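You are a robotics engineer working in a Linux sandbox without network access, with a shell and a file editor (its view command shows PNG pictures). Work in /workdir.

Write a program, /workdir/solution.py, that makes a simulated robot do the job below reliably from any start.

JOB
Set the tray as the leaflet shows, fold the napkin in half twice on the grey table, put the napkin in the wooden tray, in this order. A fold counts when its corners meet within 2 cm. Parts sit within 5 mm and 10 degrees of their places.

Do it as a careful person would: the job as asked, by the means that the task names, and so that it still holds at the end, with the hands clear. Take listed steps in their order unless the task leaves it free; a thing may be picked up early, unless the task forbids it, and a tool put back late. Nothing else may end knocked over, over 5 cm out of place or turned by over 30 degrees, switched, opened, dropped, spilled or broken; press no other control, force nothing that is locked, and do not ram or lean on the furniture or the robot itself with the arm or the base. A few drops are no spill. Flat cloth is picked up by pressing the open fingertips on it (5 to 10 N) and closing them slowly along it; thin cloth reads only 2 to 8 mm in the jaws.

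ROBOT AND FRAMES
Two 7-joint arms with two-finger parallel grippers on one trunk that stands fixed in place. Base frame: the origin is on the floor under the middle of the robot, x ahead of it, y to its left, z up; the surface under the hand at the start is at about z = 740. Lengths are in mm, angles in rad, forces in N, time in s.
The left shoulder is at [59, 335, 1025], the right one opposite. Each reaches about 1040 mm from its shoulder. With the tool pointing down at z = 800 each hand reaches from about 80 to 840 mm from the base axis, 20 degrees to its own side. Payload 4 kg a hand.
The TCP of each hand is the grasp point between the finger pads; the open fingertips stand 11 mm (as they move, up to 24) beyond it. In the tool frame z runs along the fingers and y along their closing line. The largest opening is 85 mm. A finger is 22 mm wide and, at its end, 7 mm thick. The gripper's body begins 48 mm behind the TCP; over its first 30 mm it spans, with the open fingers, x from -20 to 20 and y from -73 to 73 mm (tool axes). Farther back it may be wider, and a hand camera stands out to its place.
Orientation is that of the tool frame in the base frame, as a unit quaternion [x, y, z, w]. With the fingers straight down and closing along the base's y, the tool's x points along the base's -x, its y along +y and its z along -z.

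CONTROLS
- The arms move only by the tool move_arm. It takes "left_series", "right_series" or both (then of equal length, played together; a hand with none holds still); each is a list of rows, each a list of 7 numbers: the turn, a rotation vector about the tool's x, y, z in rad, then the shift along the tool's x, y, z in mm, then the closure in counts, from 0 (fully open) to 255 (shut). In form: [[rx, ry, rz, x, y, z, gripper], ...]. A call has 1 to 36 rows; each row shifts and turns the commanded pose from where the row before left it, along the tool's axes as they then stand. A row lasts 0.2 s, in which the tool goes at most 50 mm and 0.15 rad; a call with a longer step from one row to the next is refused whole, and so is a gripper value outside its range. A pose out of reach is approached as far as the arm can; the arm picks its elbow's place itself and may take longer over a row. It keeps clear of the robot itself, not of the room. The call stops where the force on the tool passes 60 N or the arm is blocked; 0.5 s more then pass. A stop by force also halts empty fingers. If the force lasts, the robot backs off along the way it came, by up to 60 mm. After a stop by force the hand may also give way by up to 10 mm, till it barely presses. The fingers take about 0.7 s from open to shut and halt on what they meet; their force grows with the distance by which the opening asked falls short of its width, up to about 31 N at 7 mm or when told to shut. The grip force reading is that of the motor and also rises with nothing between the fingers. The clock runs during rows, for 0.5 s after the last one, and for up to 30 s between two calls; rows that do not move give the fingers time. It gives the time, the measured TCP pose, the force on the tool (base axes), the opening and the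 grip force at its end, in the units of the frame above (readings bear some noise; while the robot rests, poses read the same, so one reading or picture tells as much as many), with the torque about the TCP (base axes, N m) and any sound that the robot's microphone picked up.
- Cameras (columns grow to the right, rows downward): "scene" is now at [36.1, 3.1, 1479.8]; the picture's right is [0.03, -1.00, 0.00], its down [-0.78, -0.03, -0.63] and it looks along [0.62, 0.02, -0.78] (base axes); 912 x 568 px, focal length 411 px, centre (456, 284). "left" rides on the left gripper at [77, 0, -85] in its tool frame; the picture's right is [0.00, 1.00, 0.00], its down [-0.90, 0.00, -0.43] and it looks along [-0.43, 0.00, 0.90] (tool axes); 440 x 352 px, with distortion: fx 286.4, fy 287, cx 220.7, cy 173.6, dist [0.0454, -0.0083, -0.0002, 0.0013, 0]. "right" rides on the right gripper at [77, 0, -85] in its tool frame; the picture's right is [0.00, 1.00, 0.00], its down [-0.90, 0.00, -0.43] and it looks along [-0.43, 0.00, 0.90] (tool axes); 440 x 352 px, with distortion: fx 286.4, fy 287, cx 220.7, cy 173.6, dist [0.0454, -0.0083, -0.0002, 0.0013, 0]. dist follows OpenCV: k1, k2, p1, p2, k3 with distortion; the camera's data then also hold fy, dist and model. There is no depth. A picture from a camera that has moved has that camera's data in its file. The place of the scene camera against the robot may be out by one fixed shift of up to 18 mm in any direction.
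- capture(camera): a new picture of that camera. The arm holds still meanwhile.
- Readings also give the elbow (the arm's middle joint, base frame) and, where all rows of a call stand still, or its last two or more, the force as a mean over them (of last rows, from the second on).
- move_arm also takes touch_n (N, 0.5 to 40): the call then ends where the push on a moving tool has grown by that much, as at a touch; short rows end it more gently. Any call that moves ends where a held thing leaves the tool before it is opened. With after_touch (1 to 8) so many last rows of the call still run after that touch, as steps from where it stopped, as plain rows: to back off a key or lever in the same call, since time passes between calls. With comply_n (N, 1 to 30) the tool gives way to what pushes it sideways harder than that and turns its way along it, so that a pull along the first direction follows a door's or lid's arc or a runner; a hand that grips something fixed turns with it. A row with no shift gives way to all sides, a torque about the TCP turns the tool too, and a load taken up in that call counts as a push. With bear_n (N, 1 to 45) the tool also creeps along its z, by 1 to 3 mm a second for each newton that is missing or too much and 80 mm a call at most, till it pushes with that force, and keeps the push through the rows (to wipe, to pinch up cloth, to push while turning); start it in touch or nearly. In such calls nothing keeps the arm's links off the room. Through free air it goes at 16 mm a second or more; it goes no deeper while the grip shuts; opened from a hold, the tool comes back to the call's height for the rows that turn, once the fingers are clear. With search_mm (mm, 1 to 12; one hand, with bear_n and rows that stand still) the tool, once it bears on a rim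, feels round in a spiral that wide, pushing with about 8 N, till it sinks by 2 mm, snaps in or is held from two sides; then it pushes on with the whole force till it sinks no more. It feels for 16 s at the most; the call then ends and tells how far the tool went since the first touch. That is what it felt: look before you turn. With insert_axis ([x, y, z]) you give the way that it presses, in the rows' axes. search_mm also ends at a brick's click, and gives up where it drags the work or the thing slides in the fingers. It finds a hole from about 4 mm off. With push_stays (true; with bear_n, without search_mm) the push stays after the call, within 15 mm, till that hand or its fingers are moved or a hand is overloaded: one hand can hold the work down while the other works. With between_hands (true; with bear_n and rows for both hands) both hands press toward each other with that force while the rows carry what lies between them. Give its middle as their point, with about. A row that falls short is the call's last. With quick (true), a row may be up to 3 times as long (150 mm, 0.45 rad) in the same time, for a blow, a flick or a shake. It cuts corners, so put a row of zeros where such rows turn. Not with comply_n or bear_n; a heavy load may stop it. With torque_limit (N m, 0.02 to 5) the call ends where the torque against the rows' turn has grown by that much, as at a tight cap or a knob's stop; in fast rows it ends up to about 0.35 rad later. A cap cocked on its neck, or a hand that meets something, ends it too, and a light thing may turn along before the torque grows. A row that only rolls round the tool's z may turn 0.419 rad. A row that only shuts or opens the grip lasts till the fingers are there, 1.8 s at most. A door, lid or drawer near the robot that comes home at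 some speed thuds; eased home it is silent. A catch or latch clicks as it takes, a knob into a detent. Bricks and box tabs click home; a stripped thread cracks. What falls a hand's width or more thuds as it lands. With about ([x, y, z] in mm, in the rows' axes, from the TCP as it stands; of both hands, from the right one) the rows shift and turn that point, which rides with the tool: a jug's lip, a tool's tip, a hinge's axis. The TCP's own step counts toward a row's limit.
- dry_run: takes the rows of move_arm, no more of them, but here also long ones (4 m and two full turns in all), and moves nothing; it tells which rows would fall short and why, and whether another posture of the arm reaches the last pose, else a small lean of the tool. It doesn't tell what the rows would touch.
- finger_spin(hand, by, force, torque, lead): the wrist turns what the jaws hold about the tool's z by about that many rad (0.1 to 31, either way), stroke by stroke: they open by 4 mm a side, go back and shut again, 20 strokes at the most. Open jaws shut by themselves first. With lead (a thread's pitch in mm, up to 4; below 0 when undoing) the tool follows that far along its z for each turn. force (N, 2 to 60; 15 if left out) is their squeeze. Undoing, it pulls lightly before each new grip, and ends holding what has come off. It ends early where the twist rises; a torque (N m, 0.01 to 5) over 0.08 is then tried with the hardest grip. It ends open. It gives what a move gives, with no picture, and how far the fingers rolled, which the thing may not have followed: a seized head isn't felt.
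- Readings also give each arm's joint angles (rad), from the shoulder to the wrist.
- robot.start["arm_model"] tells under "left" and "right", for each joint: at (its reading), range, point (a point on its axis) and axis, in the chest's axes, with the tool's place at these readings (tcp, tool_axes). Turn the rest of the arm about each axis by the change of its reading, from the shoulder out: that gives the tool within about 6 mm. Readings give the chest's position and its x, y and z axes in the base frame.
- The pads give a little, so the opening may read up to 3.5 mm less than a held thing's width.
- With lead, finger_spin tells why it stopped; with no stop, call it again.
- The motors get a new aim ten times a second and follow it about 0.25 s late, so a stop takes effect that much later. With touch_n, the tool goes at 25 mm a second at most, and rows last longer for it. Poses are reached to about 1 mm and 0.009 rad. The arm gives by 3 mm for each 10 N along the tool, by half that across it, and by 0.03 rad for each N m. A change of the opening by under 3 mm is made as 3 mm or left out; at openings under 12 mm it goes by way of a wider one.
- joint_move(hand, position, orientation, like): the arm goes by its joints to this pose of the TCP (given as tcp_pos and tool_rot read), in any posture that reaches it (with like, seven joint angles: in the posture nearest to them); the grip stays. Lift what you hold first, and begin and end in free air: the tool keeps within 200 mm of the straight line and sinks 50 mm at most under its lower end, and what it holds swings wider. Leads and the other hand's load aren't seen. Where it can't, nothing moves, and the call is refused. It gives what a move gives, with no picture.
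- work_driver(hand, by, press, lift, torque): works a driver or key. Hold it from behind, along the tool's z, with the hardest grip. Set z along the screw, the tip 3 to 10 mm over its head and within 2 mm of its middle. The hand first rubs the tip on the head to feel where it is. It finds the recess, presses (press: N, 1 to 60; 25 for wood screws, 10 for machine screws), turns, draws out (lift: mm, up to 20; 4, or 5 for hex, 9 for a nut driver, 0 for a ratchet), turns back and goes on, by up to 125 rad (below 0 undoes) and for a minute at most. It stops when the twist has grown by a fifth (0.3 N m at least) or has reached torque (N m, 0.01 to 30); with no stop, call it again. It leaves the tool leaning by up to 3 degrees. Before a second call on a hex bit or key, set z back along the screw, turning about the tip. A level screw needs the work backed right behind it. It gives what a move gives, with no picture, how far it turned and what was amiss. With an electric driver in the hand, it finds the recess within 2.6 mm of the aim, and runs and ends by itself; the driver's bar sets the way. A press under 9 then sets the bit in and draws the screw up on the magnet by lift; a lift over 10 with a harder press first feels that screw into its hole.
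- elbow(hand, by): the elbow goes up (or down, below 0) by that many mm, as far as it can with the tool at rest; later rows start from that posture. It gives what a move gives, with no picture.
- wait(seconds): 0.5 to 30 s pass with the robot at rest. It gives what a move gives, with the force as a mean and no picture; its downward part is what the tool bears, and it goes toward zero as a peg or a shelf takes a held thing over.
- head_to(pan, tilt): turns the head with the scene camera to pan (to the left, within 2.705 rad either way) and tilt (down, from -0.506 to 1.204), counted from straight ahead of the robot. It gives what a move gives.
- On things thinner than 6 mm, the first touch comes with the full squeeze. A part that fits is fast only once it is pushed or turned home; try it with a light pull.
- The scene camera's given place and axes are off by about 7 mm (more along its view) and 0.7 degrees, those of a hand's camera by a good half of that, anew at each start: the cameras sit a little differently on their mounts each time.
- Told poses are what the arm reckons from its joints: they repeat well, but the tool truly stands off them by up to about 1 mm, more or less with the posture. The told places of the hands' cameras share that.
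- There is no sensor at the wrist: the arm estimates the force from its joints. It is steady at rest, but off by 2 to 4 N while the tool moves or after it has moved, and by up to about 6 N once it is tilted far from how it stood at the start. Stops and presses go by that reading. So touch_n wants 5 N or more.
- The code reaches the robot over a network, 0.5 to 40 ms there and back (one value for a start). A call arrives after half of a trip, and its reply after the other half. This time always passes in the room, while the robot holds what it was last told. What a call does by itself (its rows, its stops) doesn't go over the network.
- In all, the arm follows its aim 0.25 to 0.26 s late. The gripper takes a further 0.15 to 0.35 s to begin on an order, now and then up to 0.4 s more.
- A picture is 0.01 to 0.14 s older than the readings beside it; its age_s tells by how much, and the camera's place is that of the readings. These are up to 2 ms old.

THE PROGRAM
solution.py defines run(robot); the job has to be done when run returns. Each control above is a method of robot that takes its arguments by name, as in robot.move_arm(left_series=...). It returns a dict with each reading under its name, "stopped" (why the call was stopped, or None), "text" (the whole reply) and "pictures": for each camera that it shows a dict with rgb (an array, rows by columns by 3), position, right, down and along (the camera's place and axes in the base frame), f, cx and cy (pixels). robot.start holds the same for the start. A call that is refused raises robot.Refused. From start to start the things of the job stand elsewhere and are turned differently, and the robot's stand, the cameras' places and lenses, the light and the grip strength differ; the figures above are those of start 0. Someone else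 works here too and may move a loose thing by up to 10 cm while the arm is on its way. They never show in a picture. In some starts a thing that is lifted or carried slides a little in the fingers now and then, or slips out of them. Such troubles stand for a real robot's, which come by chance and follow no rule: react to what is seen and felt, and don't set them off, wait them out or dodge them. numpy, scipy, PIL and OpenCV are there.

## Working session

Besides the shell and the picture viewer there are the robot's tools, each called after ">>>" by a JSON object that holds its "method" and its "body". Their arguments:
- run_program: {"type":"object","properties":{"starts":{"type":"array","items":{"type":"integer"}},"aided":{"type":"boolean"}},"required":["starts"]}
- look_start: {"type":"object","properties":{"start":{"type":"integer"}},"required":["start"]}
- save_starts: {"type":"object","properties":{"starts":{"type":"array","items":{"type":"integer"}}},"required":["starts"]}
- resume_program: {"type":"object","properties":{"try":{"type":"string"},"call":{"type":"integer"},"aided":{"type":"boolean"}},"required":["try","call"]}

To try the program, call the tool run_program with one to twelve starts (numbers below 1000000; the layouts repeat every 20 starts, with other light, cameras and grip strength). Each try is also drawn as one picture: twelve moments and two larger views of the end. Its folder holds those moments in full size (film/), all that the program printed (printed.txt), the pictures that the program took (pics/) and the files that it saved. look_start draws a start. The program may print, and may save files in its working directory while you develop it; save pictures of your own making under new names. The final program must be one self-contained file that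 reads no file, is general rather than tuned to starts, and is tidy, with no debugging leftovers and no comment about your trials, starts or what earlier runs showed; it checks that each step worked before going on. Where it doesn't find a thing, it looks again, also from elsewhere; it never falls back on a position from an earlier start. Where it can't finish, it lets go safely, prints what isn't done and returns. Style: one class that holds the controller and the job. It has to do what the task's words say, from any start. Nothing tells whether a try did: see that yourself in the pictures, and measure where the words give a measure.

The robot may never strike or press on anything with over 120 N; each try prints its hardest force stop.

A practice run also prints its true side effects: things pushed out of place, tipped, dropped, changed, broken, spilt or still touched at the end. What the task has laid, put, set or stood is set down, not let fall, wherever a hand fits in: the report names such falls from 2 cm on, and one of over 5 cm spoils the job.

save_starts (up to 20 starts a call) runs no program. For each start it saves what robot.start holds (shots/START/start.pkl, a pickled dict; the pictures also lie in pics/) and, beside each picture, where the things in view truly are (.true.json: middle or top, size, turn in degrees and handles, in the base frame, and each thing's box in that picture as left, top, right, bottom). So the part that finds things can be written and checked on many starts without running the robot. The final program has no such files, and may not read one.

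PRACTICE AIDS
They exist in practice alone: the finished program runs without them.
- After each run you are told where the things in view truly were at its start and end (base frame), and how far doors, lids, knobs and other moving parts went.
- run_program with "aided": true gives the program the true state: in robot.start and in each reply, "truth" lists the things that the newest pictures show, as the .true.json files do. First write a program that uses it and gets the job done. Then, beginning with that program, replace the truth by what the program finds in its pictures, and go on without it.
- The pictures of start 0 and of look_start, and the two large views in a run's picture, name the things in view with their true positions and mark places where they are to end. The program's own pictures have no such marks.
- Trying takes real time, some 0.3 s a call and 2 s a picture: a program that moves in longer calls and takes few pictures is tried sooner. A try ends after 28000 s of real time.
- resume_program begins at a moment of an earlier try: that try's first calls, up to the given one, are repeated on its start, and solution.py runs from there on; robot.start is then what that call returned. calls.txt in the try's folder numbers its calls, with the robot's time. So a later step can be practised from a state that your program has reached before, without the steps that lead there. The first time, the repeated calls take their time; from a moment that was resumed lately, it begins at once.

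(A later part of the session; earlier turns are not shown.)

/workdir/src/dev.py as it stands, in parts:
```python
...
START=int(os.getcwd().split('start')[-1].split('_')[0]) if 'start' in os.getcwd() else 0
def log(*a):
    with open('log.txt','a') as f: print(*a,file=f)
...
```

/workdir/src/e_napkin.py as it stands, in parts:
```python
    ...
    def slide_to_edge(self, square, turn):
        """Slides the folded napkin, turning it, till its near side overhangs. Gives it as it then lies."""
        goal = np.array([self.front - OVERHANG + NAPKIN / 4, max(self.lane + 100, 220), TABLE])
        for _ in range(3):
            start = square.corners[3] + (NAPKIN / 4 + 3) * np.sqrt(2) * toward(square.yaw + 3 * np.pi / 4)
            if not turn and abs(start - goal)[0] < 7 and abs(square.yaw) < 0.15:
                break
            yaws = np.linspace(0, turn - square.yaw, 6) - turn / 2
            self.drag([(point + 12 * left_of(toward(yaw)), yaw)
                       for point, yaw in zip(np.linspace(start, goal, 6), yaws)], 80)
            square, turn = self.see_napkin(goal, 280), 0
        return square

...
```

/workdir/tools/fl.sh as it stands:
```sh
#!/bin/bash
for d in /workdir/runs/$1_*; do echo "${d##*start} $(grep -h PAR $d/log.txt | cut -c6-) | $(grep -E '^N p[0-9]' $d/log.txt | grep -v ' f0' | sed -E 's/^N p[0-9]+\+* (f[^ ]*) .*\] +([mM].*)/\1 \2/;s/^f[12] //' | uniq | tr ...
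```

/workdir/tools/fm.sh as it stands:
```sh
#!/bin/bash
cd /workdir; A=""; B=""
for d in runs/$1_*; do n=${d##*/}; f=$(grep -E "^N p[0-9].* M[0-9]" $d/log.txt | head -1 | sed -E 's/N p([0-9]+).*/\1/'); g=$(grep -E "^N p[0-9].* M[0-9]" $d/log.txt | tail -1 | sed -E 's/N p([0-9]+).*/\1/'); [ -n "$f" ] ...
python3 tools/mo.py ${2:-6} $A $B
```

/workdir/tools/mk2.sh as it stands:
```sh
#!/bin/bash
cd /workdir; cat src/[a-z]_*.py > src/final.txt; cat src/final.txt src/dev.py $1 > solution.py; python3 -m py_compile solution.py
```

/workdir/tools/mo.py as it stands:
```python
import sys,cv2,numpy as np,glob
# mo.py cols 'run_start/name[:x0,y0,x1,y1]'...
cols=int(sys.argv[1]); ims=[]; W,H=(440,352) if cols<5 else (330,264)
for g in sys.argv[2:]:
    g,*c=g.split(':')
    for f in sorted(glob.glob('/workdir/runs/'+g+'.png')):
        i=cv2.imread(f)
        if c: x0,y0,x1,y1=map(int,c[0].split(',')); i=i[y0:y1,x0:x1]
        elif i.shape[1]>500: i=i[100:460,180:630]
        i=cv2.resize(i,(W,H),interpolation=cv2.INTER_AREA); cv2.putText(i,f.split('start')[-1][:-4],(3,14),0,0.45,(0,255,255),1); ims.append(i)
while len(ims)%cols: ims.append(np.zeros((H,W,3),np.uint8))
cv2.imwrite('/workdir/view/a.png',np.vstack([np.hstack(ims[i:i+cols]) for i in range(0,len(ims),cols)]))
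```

```bash
cd /workdir; cat src/dev.py exp/n4.py; tools/fl.sh 047; tools/fm.sh 047 4
```

```text
# ======== dev harness ========
import os, time, pickle, traceback
START=int(os.getcwd().split('start')[-1].split('_')[0]) if 'start' in os.getcwd() else 0
def log(*a):
    with open('log.txt','a') as f: print(*a,file=f)
KN={'egg cup':'cup','boiled egg':'egg','egg spoon':'spoon','salt pot':'shaker','pepper pot':'shaker','mustard pot':'mustard','mustard lid':'lid','breakfast tray':'tray','pulp holder':'holder'}
class Spy:
    def __init__(s,r): s.r=r; s.start=r.start; s.Refused=r.Refused; s.n=0; s.k=0; s.truth=r.start.get('truth') or []; s.job=None; s.inhand=None; s.known={}; s.ey=0; s.ns=0; s.quiet=0
    def things(s,kind): return [t for t in s.truth if KN.get(t['name'])==kind]
    def near(s,kind,at):
        T=s.things(kind); return min(T,key=lambda t:apart(t['centre'],at)) if T else None
    def __getattr__(s,name):
        def f(**kw):
            try: r=getattr(s.r,name)(**kw)
            except s.r.Refused as e: log('  refused',name,str(e)[:100]); raise
            s.n+=1; s.truth=r.get('truth') or s.truth
            if 'left_elbow' in r: s.ey=max(s.ey,r['left_elbow'][1])
            if name=='capture':
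                c=kw['camera']; tag='p%03d'%s.k; s.k+=1; pic=r['pictures'][c]
                pickle.dump(dict(pic=pic,camera=c,truth=r.get('truth'),mount=s.job.mount[c].copy(),grey=s.job.grey.get(c),gap=s.job.asked.get(c),call=s.n),open(tag+'.pkl','wb')); cv2.imwrite(tag+'.png',pic['rgb'][:,:,::-1])
            if r.get('stopped') and not (s.quiet and 'left the tool' in r['stopped']): log('  [%d] stopped:'%s.n,r['stopped'][11:70],np.round(r['right_tcp_pos']),'w',r['right_gripper_width'],'F',r['right_force'])
            if name=='move_arm' and 'out of reach' in r['text']: s.short(r)
            if 'right_tcp_pos' in r and s.truth: s.watch(r)
            return r
        return f
    def short(s,r):
        s.ns+=1
        if s.ns<4: log('  [%d] SHORT'%s.n,[l[:5]+l[l.rfind('(row'):][:75] for l in r['text'].split('\n') if 'reach' in l])
    def watch(s,r):
        h=s.job.held; p=np.array(r['right_tcp_pos']); R=Rotation.from_quat(r['right_tool_rot']).as_matrix()
        if h is None: s.inhand=None
        else:
            t=s.near(h.kind,p)
            if t:
                v=np.r_[(np.array(t['centre'])-p)@R,t['tilt']]
                if s.inhand is not None and abs(v-s.inhand).max()>2.5: log('  [%d] SLIDE'%s.n,h.kind,s.inhand.round(),'->',v.round(),'at',t['centre'],'w',r['right_gripper_width'])
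                s.inhand=v
        for name in KN:
            T=[np.array(t['centre']) for t in s.truth if t['name']==name]; old=s.known.get(name,[])
            if len(T)<len(old): continue
            for c in T:
                if len(T)==len(old) and min(np.linalg.norm(c-o) for o in old)>2.5 and not (h is not None and KN[name]==h.kind): log('  [%d] MOVED'%s.n,name,[o.tolist() for o in old],'->',c,'tcp',p.round())
            s.known[name]=T
class Dev(BreakfastJob):
    def err(s,f):
        if not hasattr(f,'at'): return 'none'
        t=s.robot.near(f.kind,f.at)
        if t is None: return '%s s%.2f'%(f.kind,f.score)
        e=f.at[:2]-t['centre'][:2]; o='%s s%.2f e(%.1f,%.1f)'%(t['name'].replace('egg ','').replace(' pot',''),f.score,*e)
        if f.kind in('spoon','tray'): o+=' %.1fd'%np.degrees(wrap(f.yaw-np.radians(t['yaw']+90*(f.kind=='spoon'))))
        return o
    def spot_tray(s): super().spot_tray(); log('spot',s.err(s.tray),'front',s.front)
    def close_in_on_tray(s,*a): super().close_in_on_tray(*a); log('close',s.err(s.tray))
    def fit_tray(s,*a,**k):
        n=super().fit_tray(*a,**k); log('  fit n',n,s.err(s.tray),*([s.mount['right'][:3].round(1),np.degrees(s.mount['right'][3:]).round(2)] if k else [])); return n
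    def body_light(s,v,p):
        x=super().body_light(v,p); log('light',s.err(p),round(x,2)); return x
    def find_parts(s):
        try: super().find_parts()
        finally: log('parts',*[s.err(p)+';' for p in s.parts+[s.holder] if p],'front',s.front)
    def sight(s,*a):
        f=super().sight(*a); log('  sight p%d'%(s.robot.k-1),s.err(f)); return f
    def seek(s,p): log('  SEEK',p.kind); super().seek(p); log('  found',s.err(p))
    def plan_grasp(s,*a):
        r=super().plan_grasp(*a); log('  plan',*([tool_angles(r[0])[:2].round(2),tool_angles(r[1])[0].round(2)] if r else ['NONE'])); return r
    def release(s):
        t=s.robot.near(s.held.kind,s.pose('right')[0]); log('  release',t and (t['foot_top_z'],t['tilt']),'w',s.opening('right'),'Fz',s.now['right_force'][2]); super().release()
    def set_part(s,part,name,place):
        log('[%d]'%s.robot.n,name); super().set_part(part,name,place); t=s.robot.near(part.kind,part.at); T=s.robot.things('tray')
        if t: log('SET',name,'off',(np.array(t['centre'][:2])-place()[0][:2]).round(1),'z',t['foot_top_z'],'tilt',t['tilt'])
    def nap(s):
        n=[t for t in s.robot.truth if t['name']=='napkin']
        return np.array(n[0]['own_corners'],float) if n else None
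    def napinfo(s,n=None):
        K=s.nap()
        if K is None: return ''
        D=np.linalg.norm(K[:,None]-K,axis=2); P=np.sort(D[np.triu_indices(4,1)]); o=' M%d'%P[-1] if P[-1]<100 else ' m%d,%d'%(P[0],P[1]) if P[0]<100 else ''
        if P[-1]<100: o+=' AB%d,%d'%tuple(((K[0]+K[1]-K[2]-K[3])/2)[:2].round())
        if n is not None and globals().get('CORNERS'):
            for c in n.corners:
                near=K[apart(K,c)<45]
                if len(near): o+=' (%d,%d)'%tuple((near.mean(0)-c)[:2].round())
        return o
    def see_napkin(s,*a):
        k=s.robot.k; n=super().see_napkin(*a); log('N p%d%s f%s'%(s.robot.k-1,'+'*(s.robot.k-k-1),s.folds(n)),(n.middle[:2]-[s.front,0]).round().astype(int),'%.2f'%n.yaw,np.r_[n.lengths,n.widths].round().astype(int),s.napinfo(n)); return n
    def pinch(s,p):
        r=super().pinch(p); log('N pinch',r,*[s.opening(h) for h in p]); return r
    def lies_as_seen(s,n):
        r=super().lies_as_seen(n)
        if not r: log('N NOT as seen')
        return r
    def clamp(s,y):
        r=super().clamp(y); s.robot.capture(camera='right'); K=s.nap(); o=''
        if K is not None: I=(K-s.tips('right'))@s.pose('right')[1]; o=I[np.linalg.norm(I,axis=1)<80][:,[0,2]].round().astype(int).ravel()
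        log('N clamp',r,s.opening('right'),o); return r
    def smooth_tuck(s):
        super().smooth_tuck()
    def look_left(s,t): s.robot.capture(camera='scene'); K=s.nap(); log('N',t,K is not None and (K.mean(0)[:2].round(),s.napinfo()))
    def fold_napkin(s): s.robot.quiet=1; log('[%d] napkin'%s.robot.n,'front',s.front); super().fold_napkin()
    def unclamp(s,*a): log('N unclamp',s.opening('right'),np.round(s.now['right_joint angles'][4:],1)); super().unclamp(*a)
def run(robot):
    t=time.time(); spy=Spy(robot); job=spy.job=Dev(spy)
    try: (globals().get('main') or Dev.run)(job)
    except Exception: log('CRASH',traceback.format_exc())
    spy.watch=lambda r:0; log('real',round(time.time()-t),'clock',job.now['clock'],'calls',spy.n)
    if globals().get('AWAY',True):
        try:
            robot.head_to(pan=-2.5,tilt=-0.3)
            for h in HANDS: job.park(h); job.go(h,(np.array([640,SHOULDER[h][1],1400]),tool(0,2.5)),step=45,turn=0.14)
        except Exception: pass
import glob
def quick(s):
    s.robot.quiet=1; T=lambda n:[t for t in s.robot.start['truth'] if t['name']==n]
    fs=sorted(glob.glob('/workdir/runs/0[34]*_start%d/p0[01]*.pkl'%START)); ks=[pickle.load(open(f,'rb')) for f in fs]
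    k=[k for k in ks if k['camera']=='right' and k['mount'].any()][-1]; s.mount['right']=k['mount']; s.grey['right']=k['grey']
    s.front=T('grey table')[0]['top'][0]-345; t=T('breakfast tray')[0]; h=T('pulp holder')[0]
    s.learn_grey([s.picture('scene')],(s.front+20,-350),(s.front+130,400))
    s.tray=Record(at=np.r_[t['centre'][:2],TABLE],yaw=np.radians(t['yaw'])); s.holder=Record(kind='holder',at=np.r_[h['centre'][:2],TABLE],yaw=np.radians(h['yaw'])); lane=h['centre'][1]+100
    jobs=[(np.array(T('mustard lid')[0]['centre']),752,s.on_tray(135,0,33),12)]
    jobs+=[(np.array(e['centre']),e['centre'][2]-10,s.on_tray(62,2-74*i,29),43) for i,e in enumerate(T('boiled egg'))]
    s.park('left')
    for c,z,q,w in jobs:
        if c[1]<lane-90: continue
        R=tool(heading(c-SHOULDER['right']),0.3); p=np.r_[c[:2],z]-fingertip(w)*R[:,2]
        s.travel('right',p+Z*150,R); s.go('right',(p+Z*60,R,w+25),(p,),(None,None,w-8,4),(p+Z*100,),step=35)
        R=tool(0,0.3); p=q-fingertip(w)*R[:,2]; s.go('right',(p+Z*80,R),(p,),(None,None,w+25,4),(p+Z*100,),(None,None,OPEN),step=35)
    s.park('right'); s.find_things=s.set_tray=lambda:0
def main(s):
    quick(s); s.run()
AWAY=False
184  12 9 -8 18 1 | m6,8|m5,6|m5,7|M16 AB4,-12|M17 AB-10,-8|M13 AB-8,6| 
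185  12 9 -8 18 2 | m6,7|m5,7|M18 AB12,-8|M23 AB-3,-19|M24 AB-4,-20|M23 AB-18,4| 
186  0 6 -8 18 2 | m6,8|m6,7|M20 AB4,-15|M22 AB-14,-11|M19 AB-12,12| 
187  6 7 -12 18 2 | m7,7|m6,6|m7,7|M19 AB-5,-15|M18 AB-14,0|M19 AB6,15| 
188  5 9 -16 18 0 | m6,6|m5,7|M25 AB6,-19|M27 AB-19,-8|fNone m5,14| (the napkin does not lie neatly in the tray).
189  0 9 -18 18 0 | m5,8|m5,7|m5,6|M19 AB-5,-14|M19 AB-14,5|M15 AB4,10| 
190  5 9 -8 18 0 | m6,8|m6,6|m6,8|M17 AB14,0|M18 AB0,-14|M19 AB-2,-17|M18 AB-16,0| 
191  20 9 -12 22 2 | m5,7|m6,7|m5,7|M12 AB-6,-6|M12 AB-8,-1|M8 AB0,6| 
```

View /workdir/view/a.png

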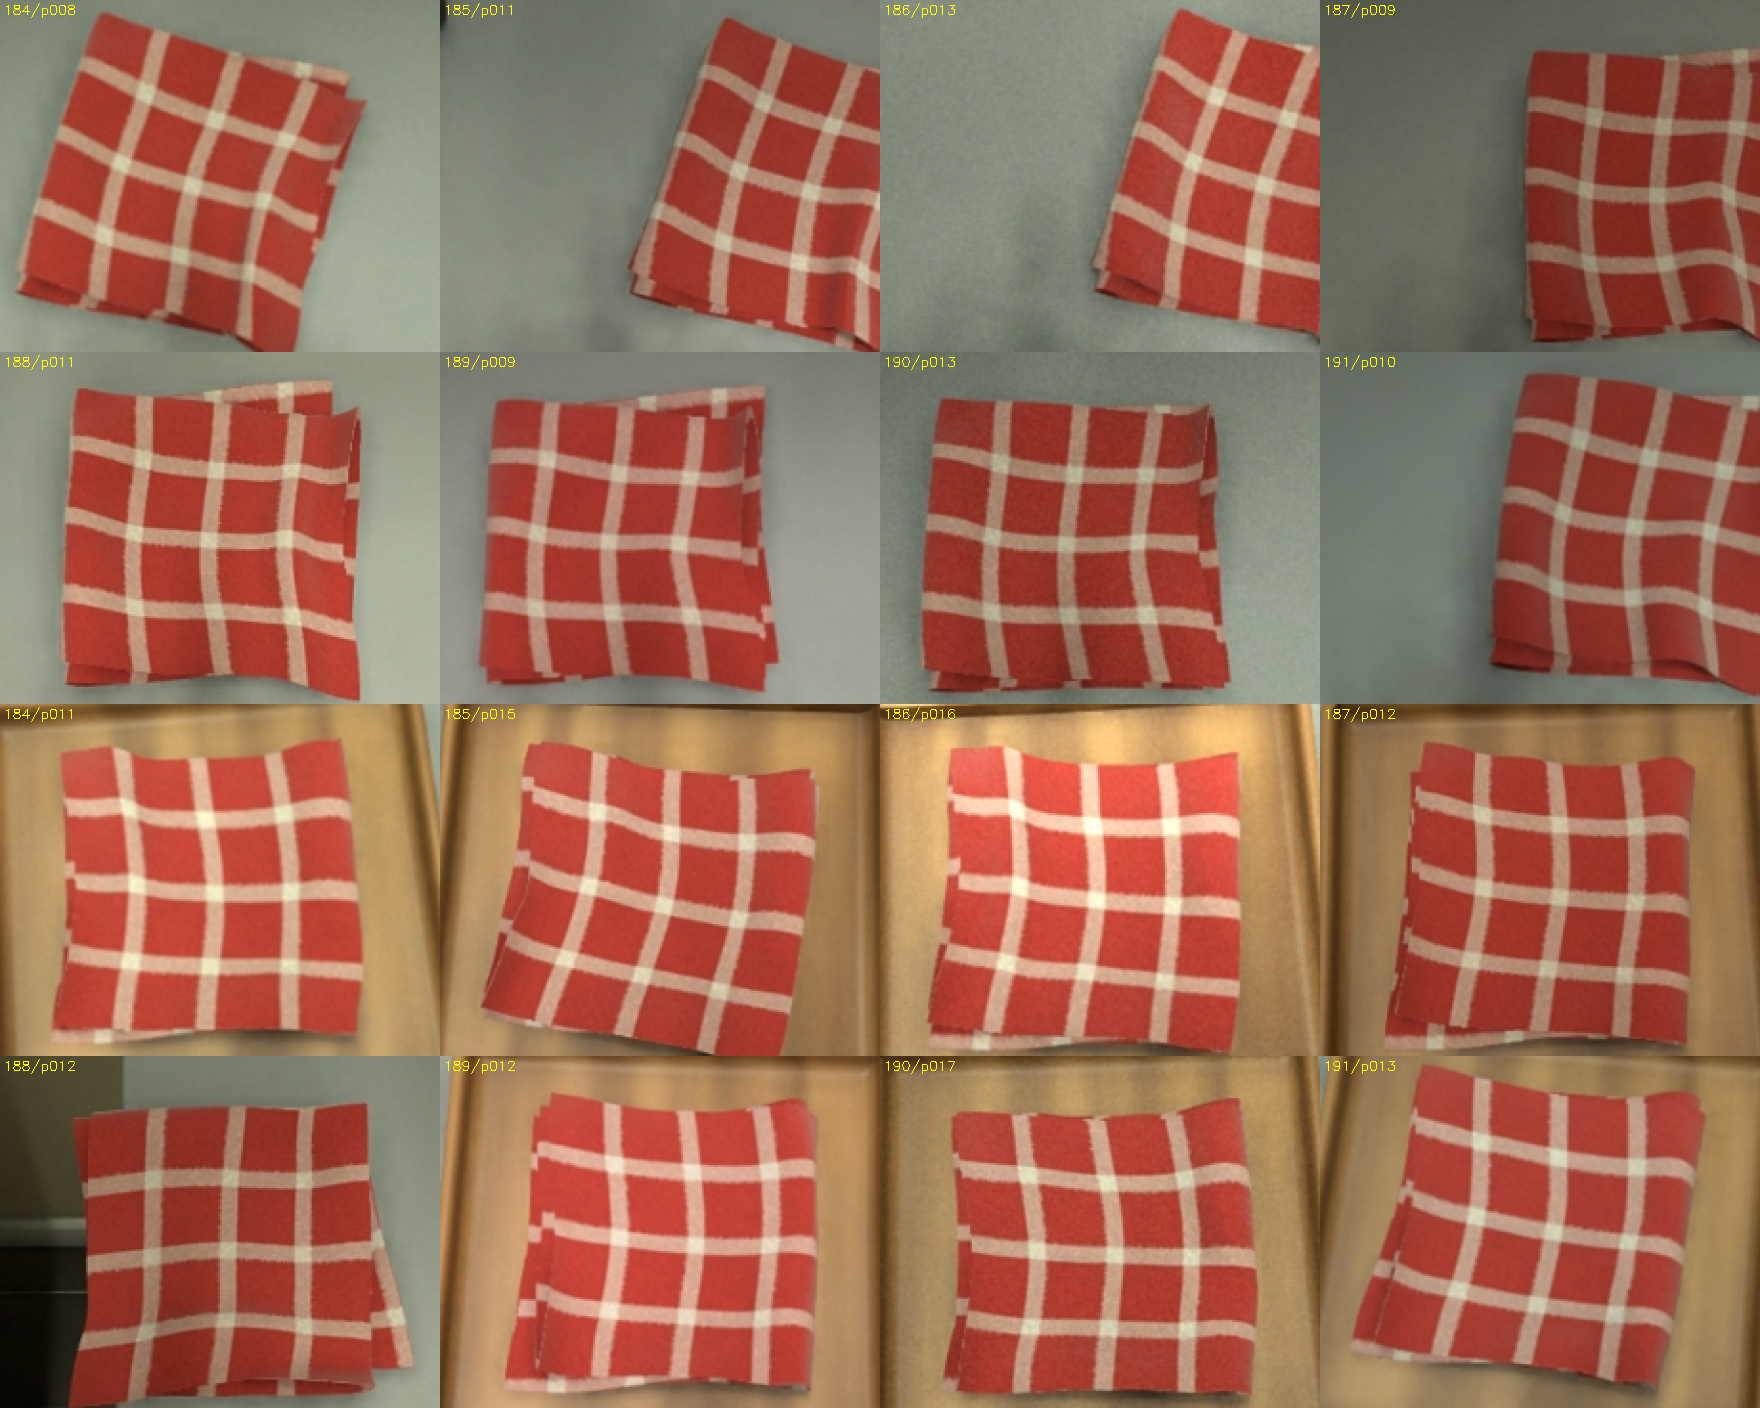

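```bash
cd /workdir; tools/fl.sh 045 | cut -c1-200; tools/fl.sh 046 | cut -c1-200; grep -h "N clamp" runs/047_*/log.txt
```

```text
0  | m6,8 (6,-1) (0,3)|m7,7 (8,3) (0,2)|m7,7 (5,4) (-1,3)|M6 (0,3)|M7 (7,2)|M5 (3,-5)| 
  refused joint_move it found no way there; nothing moved
17  | m6,9 (3,0) (-2,1)|m5,8 (4,4) (-2,2)|m5,7 (3,5) (-1,2)|M11 (-6,3)|M11 (7,7)|M12 (6,-5)| 
  refused joint_move it found no way there; nothing moved
4  | m13,13 (6,-1) (-4,3)|m12,13 (5,1) (-6,3)|m13,17 (-3,4) (-4,3)|M20 (-7,6)|M20 (5,10)|M15 (7,-5)| 
  refused joint_move it found no way there; nothing moved
5  | m5,6 (2,-1) (-2,1)|m6,6 (4,1) (-3,0)|m6,6 (0,3) (-3,1)|M6 (-2,4)|M6 (3,3)|M6 (2,-3)| 
  refused joint_move it found no way there; nothing moved
184  12 9 |  (the shaker is lost).
185  18 9 | m7,9 (3,0) (-2,0)|m6,7 (5,4) (-3,-2)|m7,7 (-1,5) (-2,0)|M24 (-12,1)|M24 (1,12)|M25 (4,12)|M23 (11,-4)| 
186  24 9 | m6,7 (2,-1) (-3,1)|m6,7 (1,1) (-3,1)|m6,7 (-2,5) (-3,1)|M19 (-9,1)|M20 (1,11)|M23 (3,12)|M16 (7,-5)| 
  refused joint_move it found no way there; nothing moved
187  18 12 | m6,6 (3,1) (-2,1)|m6,6 (3,3) (-2,1)|m7,7 (-3,4) (-2,1)|M23 (-14,0)|M24 (2,13)|M25 (4,13)|fNone M26 (14,-1)| (the napkin does not lie neatly in the tray).
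188  12 12 | m6,7 (4,1) (-3,1)|m5,6 (4,3) (-3,1)|m5,6 (-3,5) (-2,2)|M26 (-13,3)|M26 (1,14)|M23 (11,-3)| 
  [229] SHORT ['left (row 3: the arm would meet the other arm; short by 17.0 mm and 0.0 rad)']
  [230] SHORT ['left (row 1: the arm would meet the other arm; short by 25.0 mm and 0.0 rad)']
  [281] MOVED breakfast tray [[635.0, -83.0, 751.0]] -> [ 636. -104.  751.] tcp [541. 104. 847.]
189  24 12 | m5,8 (5,1) (-1,1)|m6,6 (5,2) (-2,1)|m5,7 (-2,3) (-2,1)|M25 (-11,1)|M24 (1,13)|M26 (5,12)|fNone M26 (14,-2)| (the napkin does not lie neatly in the tray).
190  18 10.5 | m6,6 (2,-1) (-3,2)|m6,6 (1,1) (-2,1)|m6,7 (-2,5) (-3,1)|M19 (-9,2)|M19 (2,11)|M20 (5,10)|M16 (8,-1)| 
191  30 10.5 | m6,6 (-1,0) (-5,1)|m5,6 (3,3) (-4,1)|m6,7 (-5,6) (-4,1)|M29 (-13,9)|M28 (6,14)|M29 (10,-12)| 
N clamp True 2.1 [  4 -31  -1 -28]
N clamp True 3.2 [  4 -42   6 -32  -1 -25  -5 -18]
N clamp True 2.0 [  5 -31  -1 -30]
N clamp True 2.8 [  1 -35  -1 -37   2 -15  -3 -10]
N clamp True 2.1 [  3 -33   0 -29]
N clamp True 2.9 [  7 -40   6 -34  -3 -22  -7 -15]
N clamp True 2.4 [  5 -35   1 -31]
N clamp True 2.8 [ 13 -27   5 -27  -9 -30 -14 -22]
N clamp True 2.1 [  4 -34   0 -30]
N clamp True 2.7 [  7 -37   2 -29 -12 -21 -14 -15]
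N clamp True 2.0 [  5 -34   2 -32]
N clamp True 2.6 [  7 -31  -2 -29 -13 -31 -14 -25]
N clamp True 1.9 [  6 -31   2 -27]
N clamp True 2.9 [  2 -34  -2 -34   3 -18  -1 -12]
N clamp True 2.0 [  8 -32   4 -29]
N clamp True 4.8 [  6 -39   5 -32   1 -34  -4 -27]
```

```bash
cd /workdir; cat > exp/v.py <<'E'
ADV,HS,DY,BACK,ORDER=[(18,9,-3,21,1),(18,9,-3,21,2)][START%2]
log('N PAR',ADV,HS,DY,BACK,ORDER)
E
sed -i 's/goal = np.array(\[self.front - OVERHANG + NAPKIN \/ 4,/goal = np.array([self.front - OVERHANG - 6 + NAPKIN \/ 4,/' src/e_napkin.py; grep -n "OVERHANG - 6" src/e_napkin.py; tools/mk2.sh "exp/n4.py exp/v.py"
```

```text
295:        goal = np.array([self.front - OVERHANG - 6 + NAPKIN / 4, max(self.lane + 100, 220), TABLE])
```

>>> {"method": "run_program", "body": {"starts": [184,185,186,187,188,189,190,191], "aided": true}}

```text
start 184: the program ran to its end; ended at 279 s after 108 calls; force stops 0; side effects: none; picture: runs/048_start184/film.png
truly, at the start (base frame, mm): breakfast tray middle [572.0, -165.0, 751.0], turned -84.0 degrees; egg cup middle [310.0, -127.0, 758.0], turned 23.0 degrees; boiled egg middle [369.0, 46.0, 772.0], turned 89.0 degrees; egg cup middle [399.0, -145.0, 758.0], turned 91.0 degrees; boiled egg middle [289.0, 62.0, 768.0], turned -154.0 degrees; egg spoon middle [369.0, -223.0, 748.0], turned -90.0 degrees; egg spoon middle [355.0, -280.0, 748.0], turned -89.0 degrees; salt pot middle [351.0, -337.0, 768.0], turned 45.0 degrees; pepper pot middle [273.0, -414.0, 768.0], turned 68.0 degrees; mustard pot middle [370.0, -398.0, 757.0], turned 17.0 degrees; mustard lid middle [305.0, 192.0, 754.0], turned 4.0 degrees; napkin middle [570.0, 256.0, 740.0], its own corners [[405.0, 405.0, 741.0], [421.0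, 103.0, 741.0], [725.0, 113.0, 741.0], [709.0, 415.0, 741.0]], 100% lying open; grey table top [597.0, 33.0, 740.0], turned 90.0 degrees; wooden tray top [564.0, -86.0, 748.0], turned -84.0 degrees; pulp holder middle [368.0, 9.0, 749.0], turned 89.0 degrees; breakfast leaflet middle [828.0, -180.0, 873.0], turned -91.0 degrees
truly, at the end (base frame, mm): breakfast tray middle [572.0, -165.0, 751.0], turned -84.0 degrees; egg cup middle [310.0, -127.0, 758.0], turned 23.0 degrees; boiled egg middle [581.0, -227.0, 780.0], turned 38.0 degrees; egg cup middle [399.0, -145.0, 758.0], turned 91.0 degrees; boiled egg middle [507.0, -236.0, 780.0], turned 146.0 degrees; egg spoon middle [369.0, -223.0, 748.0], turned -90.0 degrees; egg spoon middle [355.0, -280.0, 748.0], turned -89.0 degrees; salt pot middle [351.0, -337.0, 768.0], turned 45.0 degrees; pepper pot middle [273.0, -414.0, 768.0], turned 68.0 degrees; mustard pot middle [370.0, -398.0, 757.0], turned 17.0 degrees; mustard lid middle [591.0, -299.0, 772.0], turned -63.0 degrees; napkin middle [560.0, -78.0, 752.0], its own corners [[484.0, -13.0, 751.0], [486.0, -15.0, 750.0], [486.0, -5.0, 750.0], [491.0, -6.0, 749.0]], 27% lying open; grey table top [597.0, 33.0, 740.0], turned 90.0 degrees; wooden tray top [564.0, -86.0, 748.0], turned -84.0 degrees; breakfast leaflet middle [828.0, -180.0, 873.0], turned -91.0 degrees

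start 185: the program ran to its end; ended at 329 s after 136 calls; force stops 0; side effects: none; picture: runs/048_start185/film.png
truly, at the start (base frame, mm): breakfast tray middle [644.0, -90.0, 751.0], turned 87.0 degrees; egg cup middle [410.0, -52.0, 758.0], turned 84.0 degrees; boiled egg middle [449.0, 97.0, 772.0], turned 69.0 degrees; egg cup middle [481.0, -54.0, 758.0], turned 90.0 degrees; boiled egg middle [412.0, 276.0, 768.0], turned -155.0 degrees; egg spoon middle [445.0, -116.0, 748.0], turned -92.0 degrees; egg spoon middle [436.0, -166.0, 748.0], turned -96.0 degrees; salt pot middle [449.0, -222.0, 768.0], turned 5.0 degrees; pepper pot middle [387.0, -270.0, 768.0], turned -178.0 degrees; mustard pot middle [452.0, -294.0, 757.0], turned -106.0 degrees; mustard lid middle [411.0, 200.0, 754.0], turned -10.0 degrees; napkin middle [635.0, 379.0, 740.0], its own corners [[461.0, 516.0, 741.0], [497.0, 216.0, 741.0], [799.0, 247.0, 741.0], [763.0, 547.0, 741.0]], 100% lying open; grey table top [697.0, 134.0, 740.0], turned 90.0 degrees; wooden tray top [640.0, -170.0, 748.0], turned 87.0 degrees; pulp holder middle [436.0, 62.0, 749.0], turned 69.0 degrees; breakfast leaflet middle [914.0, 35.0, 873.0], turned -93.0 degrees
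truly, at the end (base frame, mm): breakfast tray middle [644.0, -91.0, 751.0], turned 87.0 degrees; egg cup middle [410.0, -52.0, 758.0], turned 84.0 degrees; boiled egg middle [646.0, -29.0, 780.0], turned 20.0 degrees; egg cup middle [481.0, -54.0, 758.0], turned 90.0 degrees; boiled egg middle [719.0, -33.0, 780.0], turned 144.0 degrees; egg spoon middle [445.0, -116.0, 748.0], turned -92.0 degrees; egg spoon middle [436.0, -166.0, 748.0], turned -96.0 degrees; salt pot middle [449.0, -222.0, 768.0], turned 5.0 degrees; pepper pot middle [387.0, -270.0, 768.0], turned -178.0 degrees; mustard pot middle [452.0, -294.0, 757.0], turned -106.0 degrees; mustard lid middle [653.0, 43.0, 772.0], turned -68.0 degrees; napkin middle [635.0, -165.0, 751.0], its own corners [[570.0, -88.0, 751.0], [569.0, -88.0, 750.0], [572.0, -84.0, 750.0], [576.0, -86.0, 749.0]], 27% lying open; grey table top [697.0, 134.0, 740.0], turned 90.0 degrees; wooden tray top [640.0, -170.0, 748.0], turned 87.0 degrees

start 186: the program ran to its end; ended at 292 s after 123 calls; force stops 0; side effects: none; picture: runs/048_start186/film.png
truly, at the start (base frame, mm): breakfast tray middle [580.0, -93.0, 751.0], turned 93.0 degrees; egg cup middle [398.0, -15.0, 758.0], turned 114.0 degrees; boiled egg middle [313.0, 108.0, 772.0], turned 85.0 degrees; egg cup middle [374.0, -98.0, 758.0], turned 99.0 degrees; boiled egg middle [306.0, 34.0, 772.0], turned 85.0 degrees; egg spoon middle [320.0, -165.0, 748.0], turned -84.0 degrees; egg spoon middle [323.0, -381.0, 748.0], turned 171.0 degrees; salt pot middle [334.0, -277.0, 768.0], turned -170.0 degrees; pepper pot middle [419.0, -211.0, 768.0], turned -90.0 degrees; mustard pot middle [393.0, -312.0, 757.0], turned 60.0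 degrees; mustard lid middle [308.0, 180.0, 754.0], turned -77.0 degrees; napkin middle [512.0, 347.0, 740.0], its own corners [[354.0, 503.0, 741.0], [357.0, 200.0, 741.0], [661.0, 197.0, 741.0], [658.0, 500.0, 741.0]], 100% lying open; grey table top [597.0, 84.0, 740.0], turned 90.0 degrees; wooden tray top [584.0, -173.0, 748.0], turned 93.0 degrees; pulp holder middle [310.0, 71.0, 749.0], turned 85.0 degrees
truly, at the end (base frame, mm): breakfast tray middle [580.0, -93.0, 751.0], turned 93.0 degrees; egg cup middle [398.0, -15.0, 758.0], turned 114.0 degrees; boiled egg middle [574.0, -32.0, 780.0], turned 24.0 degrees; egg cup middle [374.0, -98.0, 758.0], turned 99.0 degrees; boiled egg middle [306.0, 34.0, 772.0], turned 85.0 degrees; egg spoon middle [320.0, -165.0, 748.0], turned -84.0 degrees; egg spoon middle [323.0, -381.0, 748.0], turned 171.0 degrees; salt pot middle [334.0, -277.0, 768.0], turned -170.0 degrees; pepper pot middle [419.0, -211.0, 768.0], turned -90.0 degrees; mustard pot middle [393.0, -312.0, 757.0], turned 60.0 degrees; mustard lid middle [575.0, 42.0, 772.0], turned -140.0 degrees; napkin middle [584.0, -167.0, 752.0], its own corners [[522.0, -85.0, 753.0], [510.0, -88.0, 749.0], [521.0, -95.0, 750.0], [523.0, -97.0, 749.0]], 27% lying open; grey table top [597.0, 84.0, 740.0], turned 90.0 degrees; wooden tray top [584.0, -173.0, 748.0], turned 93.0 degrees; breakfast leaflet middle [827.0, -98.0, 873.0], turned -92.0 degrees

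start 187: the program ran to its end; ended at 321 s after 127 calls; force stops 0; side effects: none; picture: runs/048_start187/film.png
truly, at the start (base frame, mm): breakfast tray middle [738.0, -137.0, 751.0], turned -88.0 degrees; egg cup middle [564.0, -81.0, 758.0], turned 61.0 degrees; boiled egg middle [480.0, 39.0, 772.0], turned 93.0 degrees; egg cup middle [471.0, -121.0, 758.0], turned 69.0 degrees; boiled egg middle [484.0, -35.0, 772.0], turned 93.0 degrees; egg spoon middle [493.0, -193.0, 748.0], turned -94.0 degrees; egg spoon middle [516.0, -247.0, 748.0], turned -89.0 degrees; salt pot middle [565.0, -369.0, 768.0], turned -133.0 degrees; pepper pot middle [497.0, -316.0, 768.0], turned 82.0 degrees; mustard pot middle [500.0, -376.0, 757.0], turned -2.0 degrees; mustard lid middle [459.0, 127.0, 754.0], turned -15.0 degrees; napkin middle [716.0, 256.0, 740.0], its own corners [[586.0, 436.0, 741.0], [538.0, 137.0, 741.0], [838.0, 84.0, 741.0], [885.0, 382.0, 741.0]], 100% lying open; grey table top [747.0, 34.0, 740.0], turned 90.0 degrees; wooden tray top [736.0, -57.0, 748.0], turned -88.0 degrees; pulp holder middle [482.0, 2.0, 749.0], turned 93.0 degrees
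truly, at the end (base frame, mm): breakfast tray middle [739.0, -137.0, 751.0], turned -88.0 degrees; egg cup middle [564.0, -81.0, 758.0], turned 61.0 degrees; boiled egg middle [743.0, -200.0, 780.0], turned 46.0 degrees; egg cup middle [471.0, -121.0, 758.0], turned 69.0 degrees; boiled egg middle [484.0, -35.0, 772.0], turned 93.0 degrees; egg spoon middle [493.0, -193.0, 748.0], turned -94.0 degrees; egg spoon middle [516.0, -247.0, 748.0], turned -89.0 degrees; salt pot middle [565.0, -369.0, 768.0], turned -133.0 degrees; pepper pot middle [497.0, -316.0, 768.0], turned 82.0 degrees; mustard pot middle [500.0, -376.0, 757.0], turned -2.0 degrees; mustard lid middle [743.0, -273.0, 772.0], turned -70.0 degrees; napkin middle [731.0, -57.0, 752.0], its own corners [[661.0, 23.0, 749.0], [665.0, 24.0, 749.0], [678.0, 24.0, 750.0], [681.0, 22.0, 749.0]], 26% lying open; grey table top [747.0, 34.0, 740.0], turned 90.0 degrees; wooden tray top [736.0, -57.0, 748.0], turned -88.0 degrees; breakfast leaflet middle [974.0, -165.0, 873.0], turned -91.0 degrees

start 188: the program ran to its end; ended at 293 s after 119 calls; force stops 0; side effects: none; picture: runs/048_start188/film.png
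truly, at the start (base frame, mm): breakfast tray middle [635.0, -83.0, 751.0], turned -87.0 degrees; egg cup middle [359.0, -103.0, 758.0], turned 90.0 degrees; boiled egg middle [372.0, 47.0, 772.0], turned 110.0 degrees; egg cup middle [437.0, -108.0, 758.0], turned 85.0 degrees; boiled egg middle [397.0, -23.0, 772.0], turned 110.0 degrees; egg spoon middle [410.0, -165.0, 748.0], turned -93.0 degrees; egg spoon middle [346.0, -247.0, 748.0], turned 22.0 degrees; salt pot middle [433.0, -264.0, 768.0], turned 97.0 degrees; pepper pot middle [520.0, -342.0, 768.0], turned -120.0 degrees; mustard pot middle [360.0, -338.0, 757.0], turned -166.0 degrees; mustard lid middle [342.0, 256.0, 754.0], turned -36.0 degrees; napkin middle [562.0, 340.0, 740.0], its own corners [[389.0, 479.0, 741.0], [422.0, 179.0, 741.0], [725.0, 207.0, 741.0], [691.0, 507.0, 741.0]], 100% lying open; grey table top [647.0, 84.0, 740.0], turned 90.0 degrees; wooden tray top [630.0, -3.0, 748.0], turned -87.0 degrees; pulp holder middle [385.0, 12.0, 749.0], turned 110.0 degrees; breakfast leaflet middle [876.0, -116.0, 873.0], turned -90.0 degrees
truly, at the end (base frame, mm): breakfast tray middle [635.0, -84.0, 751.0], turned -87.0 degrees; egg cup middle [359.0, -103.0, 758.0], turned 90.0 degrees; boiled egg middle [626.0, -148.0, 776.0], turned 70.0 degrees; egg cup middle [437.0, -108.0, 758.0], turned 85.0 degrees; boiled egg middle [397.0, -23.0, 772.0], turned 110.0 degrees; egg spoon middle [410.0, -165.0, 748.0], turned -93.0 degrees; egg spoon middle [346.0, -247.0, 748.0], turned 22.0 degrees; salt pot middle [433.0, -264.0, 768.0], turned 97.0 degrees; pepper pot middle [520.0, -342.0, 768.0], turned -120.0 degrees; mustard pot middle [360.0, -338.0, 757.0], turned -166.0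 degrees; mustard lid middle [644.0, -218.0, 772.0], turned -101.0 degrees; napkin middle [626.0, 0.0, 754.0], its own corners [[558.0, 81.0, 749.0], [556.0, 78.0, 749.0], [567.0, 74.0, 750.0], [567.0, 71.0, 749.0]], 27% lying open; grey table top [647.0, 84.0, 740.0], turned 90.0 degrees; wooden tray top [631.0, -4.0, 748.0], turned -87.0 degrees; breakfast leaflet middle [876.0, -116.0, 873.0], turned -90.0 degrees

start 189: the program ran to its end; ended at 336 s after 128 calls; force stops 0; side effects: none; picture: runs/048_start189/film.png
truly, at the start (base frame, mm): breakfast tray middle [732.0, -153.0, 751.0], turned -92.0 degrees; egg cup middle [449.0, -112.0, 758.0], turned -99.0 degrees; boiled egg middle [538.0, 18.0, 772.0], turned 94.0 degrees; egg cup middle [558.0, -134.0, 758.0], turned 99.0 degrees; boiled egg middle [543.0, -56.0, 772.0], turned 94.0 degrees; egg spoon middle [519.0, -205.0, 748.0], turned -99.0 degrees; egg spoon middle [494.0, -260.0, 748.0], turned -90.0 degrees; salt pot middle [466.0, -349.0, 768.0], turned -73.0 degrees; pepper pot middle [473.0, -405.0, 768.0], turned -174.0 degrees; mustard pot middle [570.0, -339.0, 757.0], turned -60.0 degrees; mustard lid middle [474.0, 97.0, 754.0], turned -102.0 degrees; napkin middle [697.0, 264.0, 740.0], its own corners [[605.0, 465.0, 741.0], [501.0, 181.0, 741.0], [784.0, 72.0, 741.0], [887.0, 356.0, 741.0]], 100% lying open; grey table top [747.0, 34.0, 740.0], turned 90.0 degrees; wooden tray top [735.0, -73.0, 748.0], turned -92.0 degrees; pulp holder middle [541.0, -19.0, 749.0], turned 94.0 degrees
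truly, at the end (base frame, mm): breakfast tray middle [732.0, -153.0, 751.0], turned -92.0 degrees; egg cup middle [449.0, -112.0, 758.0], turned -99.0 degrees; boiled egg middle [734.0, -215.0, 780.0], turned 57.0 degrees; egg cup middle [558.0, -134.0, 758.0], turned 99.0 degrees; boiled egg middle [543.0, -56.0, 772.0], turned 94.0 degrees; egg spoon middle [519.0, -205.0, 748.0], turned -99.0 degrees; egg spoon middle [494.0, -260.0, 748.0], turned -90.0 degrees; salt pot middle [466.0, -349.0, 768.0], turned -73.0 degrees; pepper pot middle [473.0, -405.0, 768.0], turned -174.0 degrees; mustard pot middle [570.0, -339.0, 757.0], turned -60.0 degrees; mustard lid middle [730.0, -288.0, 772.0], turned -148.0 degrees; napkin middle [732.0, -73.0, 751.0], its own corners [[666.0, 12.0, 750.0], [665.0, 9.0, 750.0], [675.0, 5.0, 749.0], [679.0, 5.0, 748.0]], 26% lying open; grey table top [747.0, 34.0, 740.0], turned 90.0 degrees; wooden tray top [735.0, -73.0, 748.0], turned -92.0 degrees; breakfast leaflet middle [977.0, -152.0, 873.0], turned -91.0 degrees

start 190: the program ran to its end; ended at 297 s after 124 calls; force stops 0; side effects: none; picture: runs/048_start190/film.png
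truly, at the start (base frame, mm): breakfast tray middle [565.0, -252.0, 751.0], turned -87.0 degrees; egg cup middle [305.0, -129.0, 758.0], turned 85.0 degrees; boiled egg middle [323.0, 38.0, 772.0], turned 117.0 degrees; egg cup middle [389.0, -147.0, 758.0], turned 82.0 degrees; boiled egg middle [357.0, -28.0, 772.0], turned 117.0 degrees; egg spoon middle [323.0, -211.0, 748.0], turned -97.0 degrees; egg spoon middle [324.0, -263.0, 748.0], turned -89.0 degrees; salt pot middle [266.0, -346.0, 768.0], turned 148.0 degrees; pepper pot middle [339.0, -336.0, 768.0], turned -153.0 degrees; mustard pot middle [394.0, -398.0, 757.0], turned 138.0 degrees; mustard lid middle [491.0, 25.0, 754.0], turned -176.0 degrees; napkin middle [532.0, 280.0, 740.0], its own corners [[361.0, 422.0, 741.0], [390.0, 121.0, 741.0], [693.0, 144.0, 741.0], [664.0, 445.0, 741.0]], 100% lying open; grey table top [597.0, 34.0, 740.0], turned 90.0 degrees; wooden tray top [561.0, -172.0, 748.0], turned -87.0 degrees; pulp holder middle [340.0, 5.0, 749.0], turned 117.0 degrees
truly, at the end (base frame, mm): breakfast tray middle [565.0, -252.0, 751.0], turned -87.0 degrees; egg cup middle [305.0, -129.0, 758.0], turned 85.0 degrees; boiled egg middle [569.0, -315.0, 780.0], turned 62.0 degrees; egg cup middle [389.0, -147.0, 758.0], turned 82.0 degrees; boiled egg middle [357.0, -28.0, 772.0], turned 117.0 degrees; egg spoon middle [323.0, -211.0, 748.0], turned -97.0 degrees; egg spoon middle [324.0, -263.0, 748.0], turned -89.0 degrees; salt pot middle [266.0, -346.0, 768.0], turned 148.0 degrees; pepper pot middle [339.0, -336.0, 768.0], turned -153.0 degrees; mustard pot middle [394.0, -398.0, 757.0], turned 138.0 degrees; mustard lid middle [576.0, -387.0, 772.0], turned 144.0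 degrees; napkin middle [556.0, -164.0, 751.0], its own corners [[489.0, -87.0, 751.0], [486.0, -88.0, 750.0], [485.0, -93.0, 749.0], [489.0, -95.0, 749.0]], 27% lying open; grey table top [597.0, 34.0, 740.0], turned 90.0 degrees; wooden tray top [561.0, -172.0, 748.0], turned -87.0 degrees; breakfast leaflet middle [830.0, -83.0, 873.0], turned -91.0 degrees

start 191: the program ran to its end; ended at 328 s after 132 calls; force stops 0; side effects: none; picture: runs/048_start191/film.png
truly, at the start (base frame, mm): breakfast tray middle [612.0, -140.0, 751.0], turned -97.0 degrees; egg cup middle [347.0, -126.0, 758.0], turned 89.0 degrees; boiled egg middle [404.0, 36.0, 772.0], turned 81.0 degrees; egg cup middle [426.0, -120.0, 758.0], turned 74.0 degrees; boiled egg middle [392.0, -37.0, 772.0], turned 81.0 degrees; egg spoon middle [368.0, -216.0, 748.0], turned -96.0 degrees; egg spoon middle [399.0, -262.0, 748.0], turned -92.0 degrees; salt pot middle [415.0, -378.0, 768.0], turned -39.0 degrees; pepper pot middle [329.0, -402.0, 768.0], turned 175.0 degrees; mustard pot middle [341.0, -324.0, 757.0], turned -32.0 degrees; mustard lid middle [350.0, 147.0, 754.0], turned -135.0 degrees; napkin middle [577.0, 242.0, 740.0], its own corners [[417.0, 396.0, 741.0], [424.0, 94.0, 741.0], [727.0, 94.0, 741.0], [721.0, 397.0, 741.0]], 100% lying open; grey table top [647.0, 34.0, 740.0], turned 90.0 degrees; wooden tray top [621.0, -60.0, 748.0], turned -97.0 degrees; pulp holder middle [398.0, 0.0, 749.0], turned 81.0 degrees; breakfast leaflet middle [870.0, -178.0, 873.0], turned -90.0 degrees
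truly, at the end (base frame, mm): breakfast tray middle [612.0, -140.0, 751.0], turned -97.0 degrees; egg cup middle [347.0, -126.0, 758.0], turned 89.0 degrees; boiled egg middle [607.0, -202.0, 780.0], turned 34.0 degrees; egg cup middle [426.0, -120.0, 758.0], turned 74.0 degrees; boiled egg middle [392.0, -37.0, 772.0], turned 81.0 degrees; egg spoon middle [368.0, -216.0, 748.0], turned -96.0 degrees; egg spoon middle [399.0, -262.0, 748.0], turned -92.0 degrees; salt pot middle [415.0, -378.0, 768.0], turned -39.0 degrees; pepper pot middle [329.0, -402.0, 768.0], turned 175.0 degrees; mustard pot middle [341.0, -324.0, 757.0], turned -32.0 degrees; mustard lid middle [599.0, -274.0, 772.0], turned 165.0 degrees; napkin middle [617.0, -53.0, 751.0], its own corners [[558.0, 29.0, 750.0], [556.0, 28.0, 749.0], [559.0, 28.0, 749.0], [563.0, 28.0, 749.0]], 27% lying open; grey table top [647.0, 34.0, 740.0], turned 90.0 degrees; wooden tray top [621.0, -60.0, 748.0], turned -97.0 degrees; breakfast leaflet middle [870.0, -178.0, 873.0], turned -90.0 degrees
```

```bash
cd /workdir; tools/fl.sh 048 | cut -c1-200; tools/fm.sh 048 6
```

```text
184  18 9 -3 21 1 | m5,8|m5,6|m6,6|M11 AB-2,5|M10 AB5,-4|M10 AB-4,-8| 
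185  18 9 -3 21 2 | m7,8|m6,7|m5,7|M7 AB3,1|M9 AB2,-4|M8 AB2,-4|M7 AB-4,-3| 
186  18 9 -3 21 1 | m7,7|fNone m7,7|m6,7|M13 AB4,-8|M14 AB-8,-7|M15 AB-6,10| 
187  18 9 -3 21 2 | m7,8|m7,7|m5,7|M17 AB8,-2|M18 AB0,-11|M23 AB-1,-16|M20 AB-16,0| 
188  18 9 -3 21 1 | m6,7|m5,6|M15 AB2,-12|M15 AB-10,-8|M13 AB-10,7| 
189  18 9 -3 21 2 | m6,8|m6,6|m6,7|M11 AB-2,-8|M17 AB-5,-12|M18 AB-6,-13|M14 AB-12,6| 
190  18 9 -3 21 1 | m6,8|m6,6|m6,7|M10 AB-1,-6|M10 AB-6,0|M8 AB0,6| 
191  18 9 -3 21 2 | m5,6|m5,5|m6,7|M6 AB0,-2|M6 AB-2,-3|M8 AB-4,-4|M7 AB-4,0| 
N NOT as seen
```

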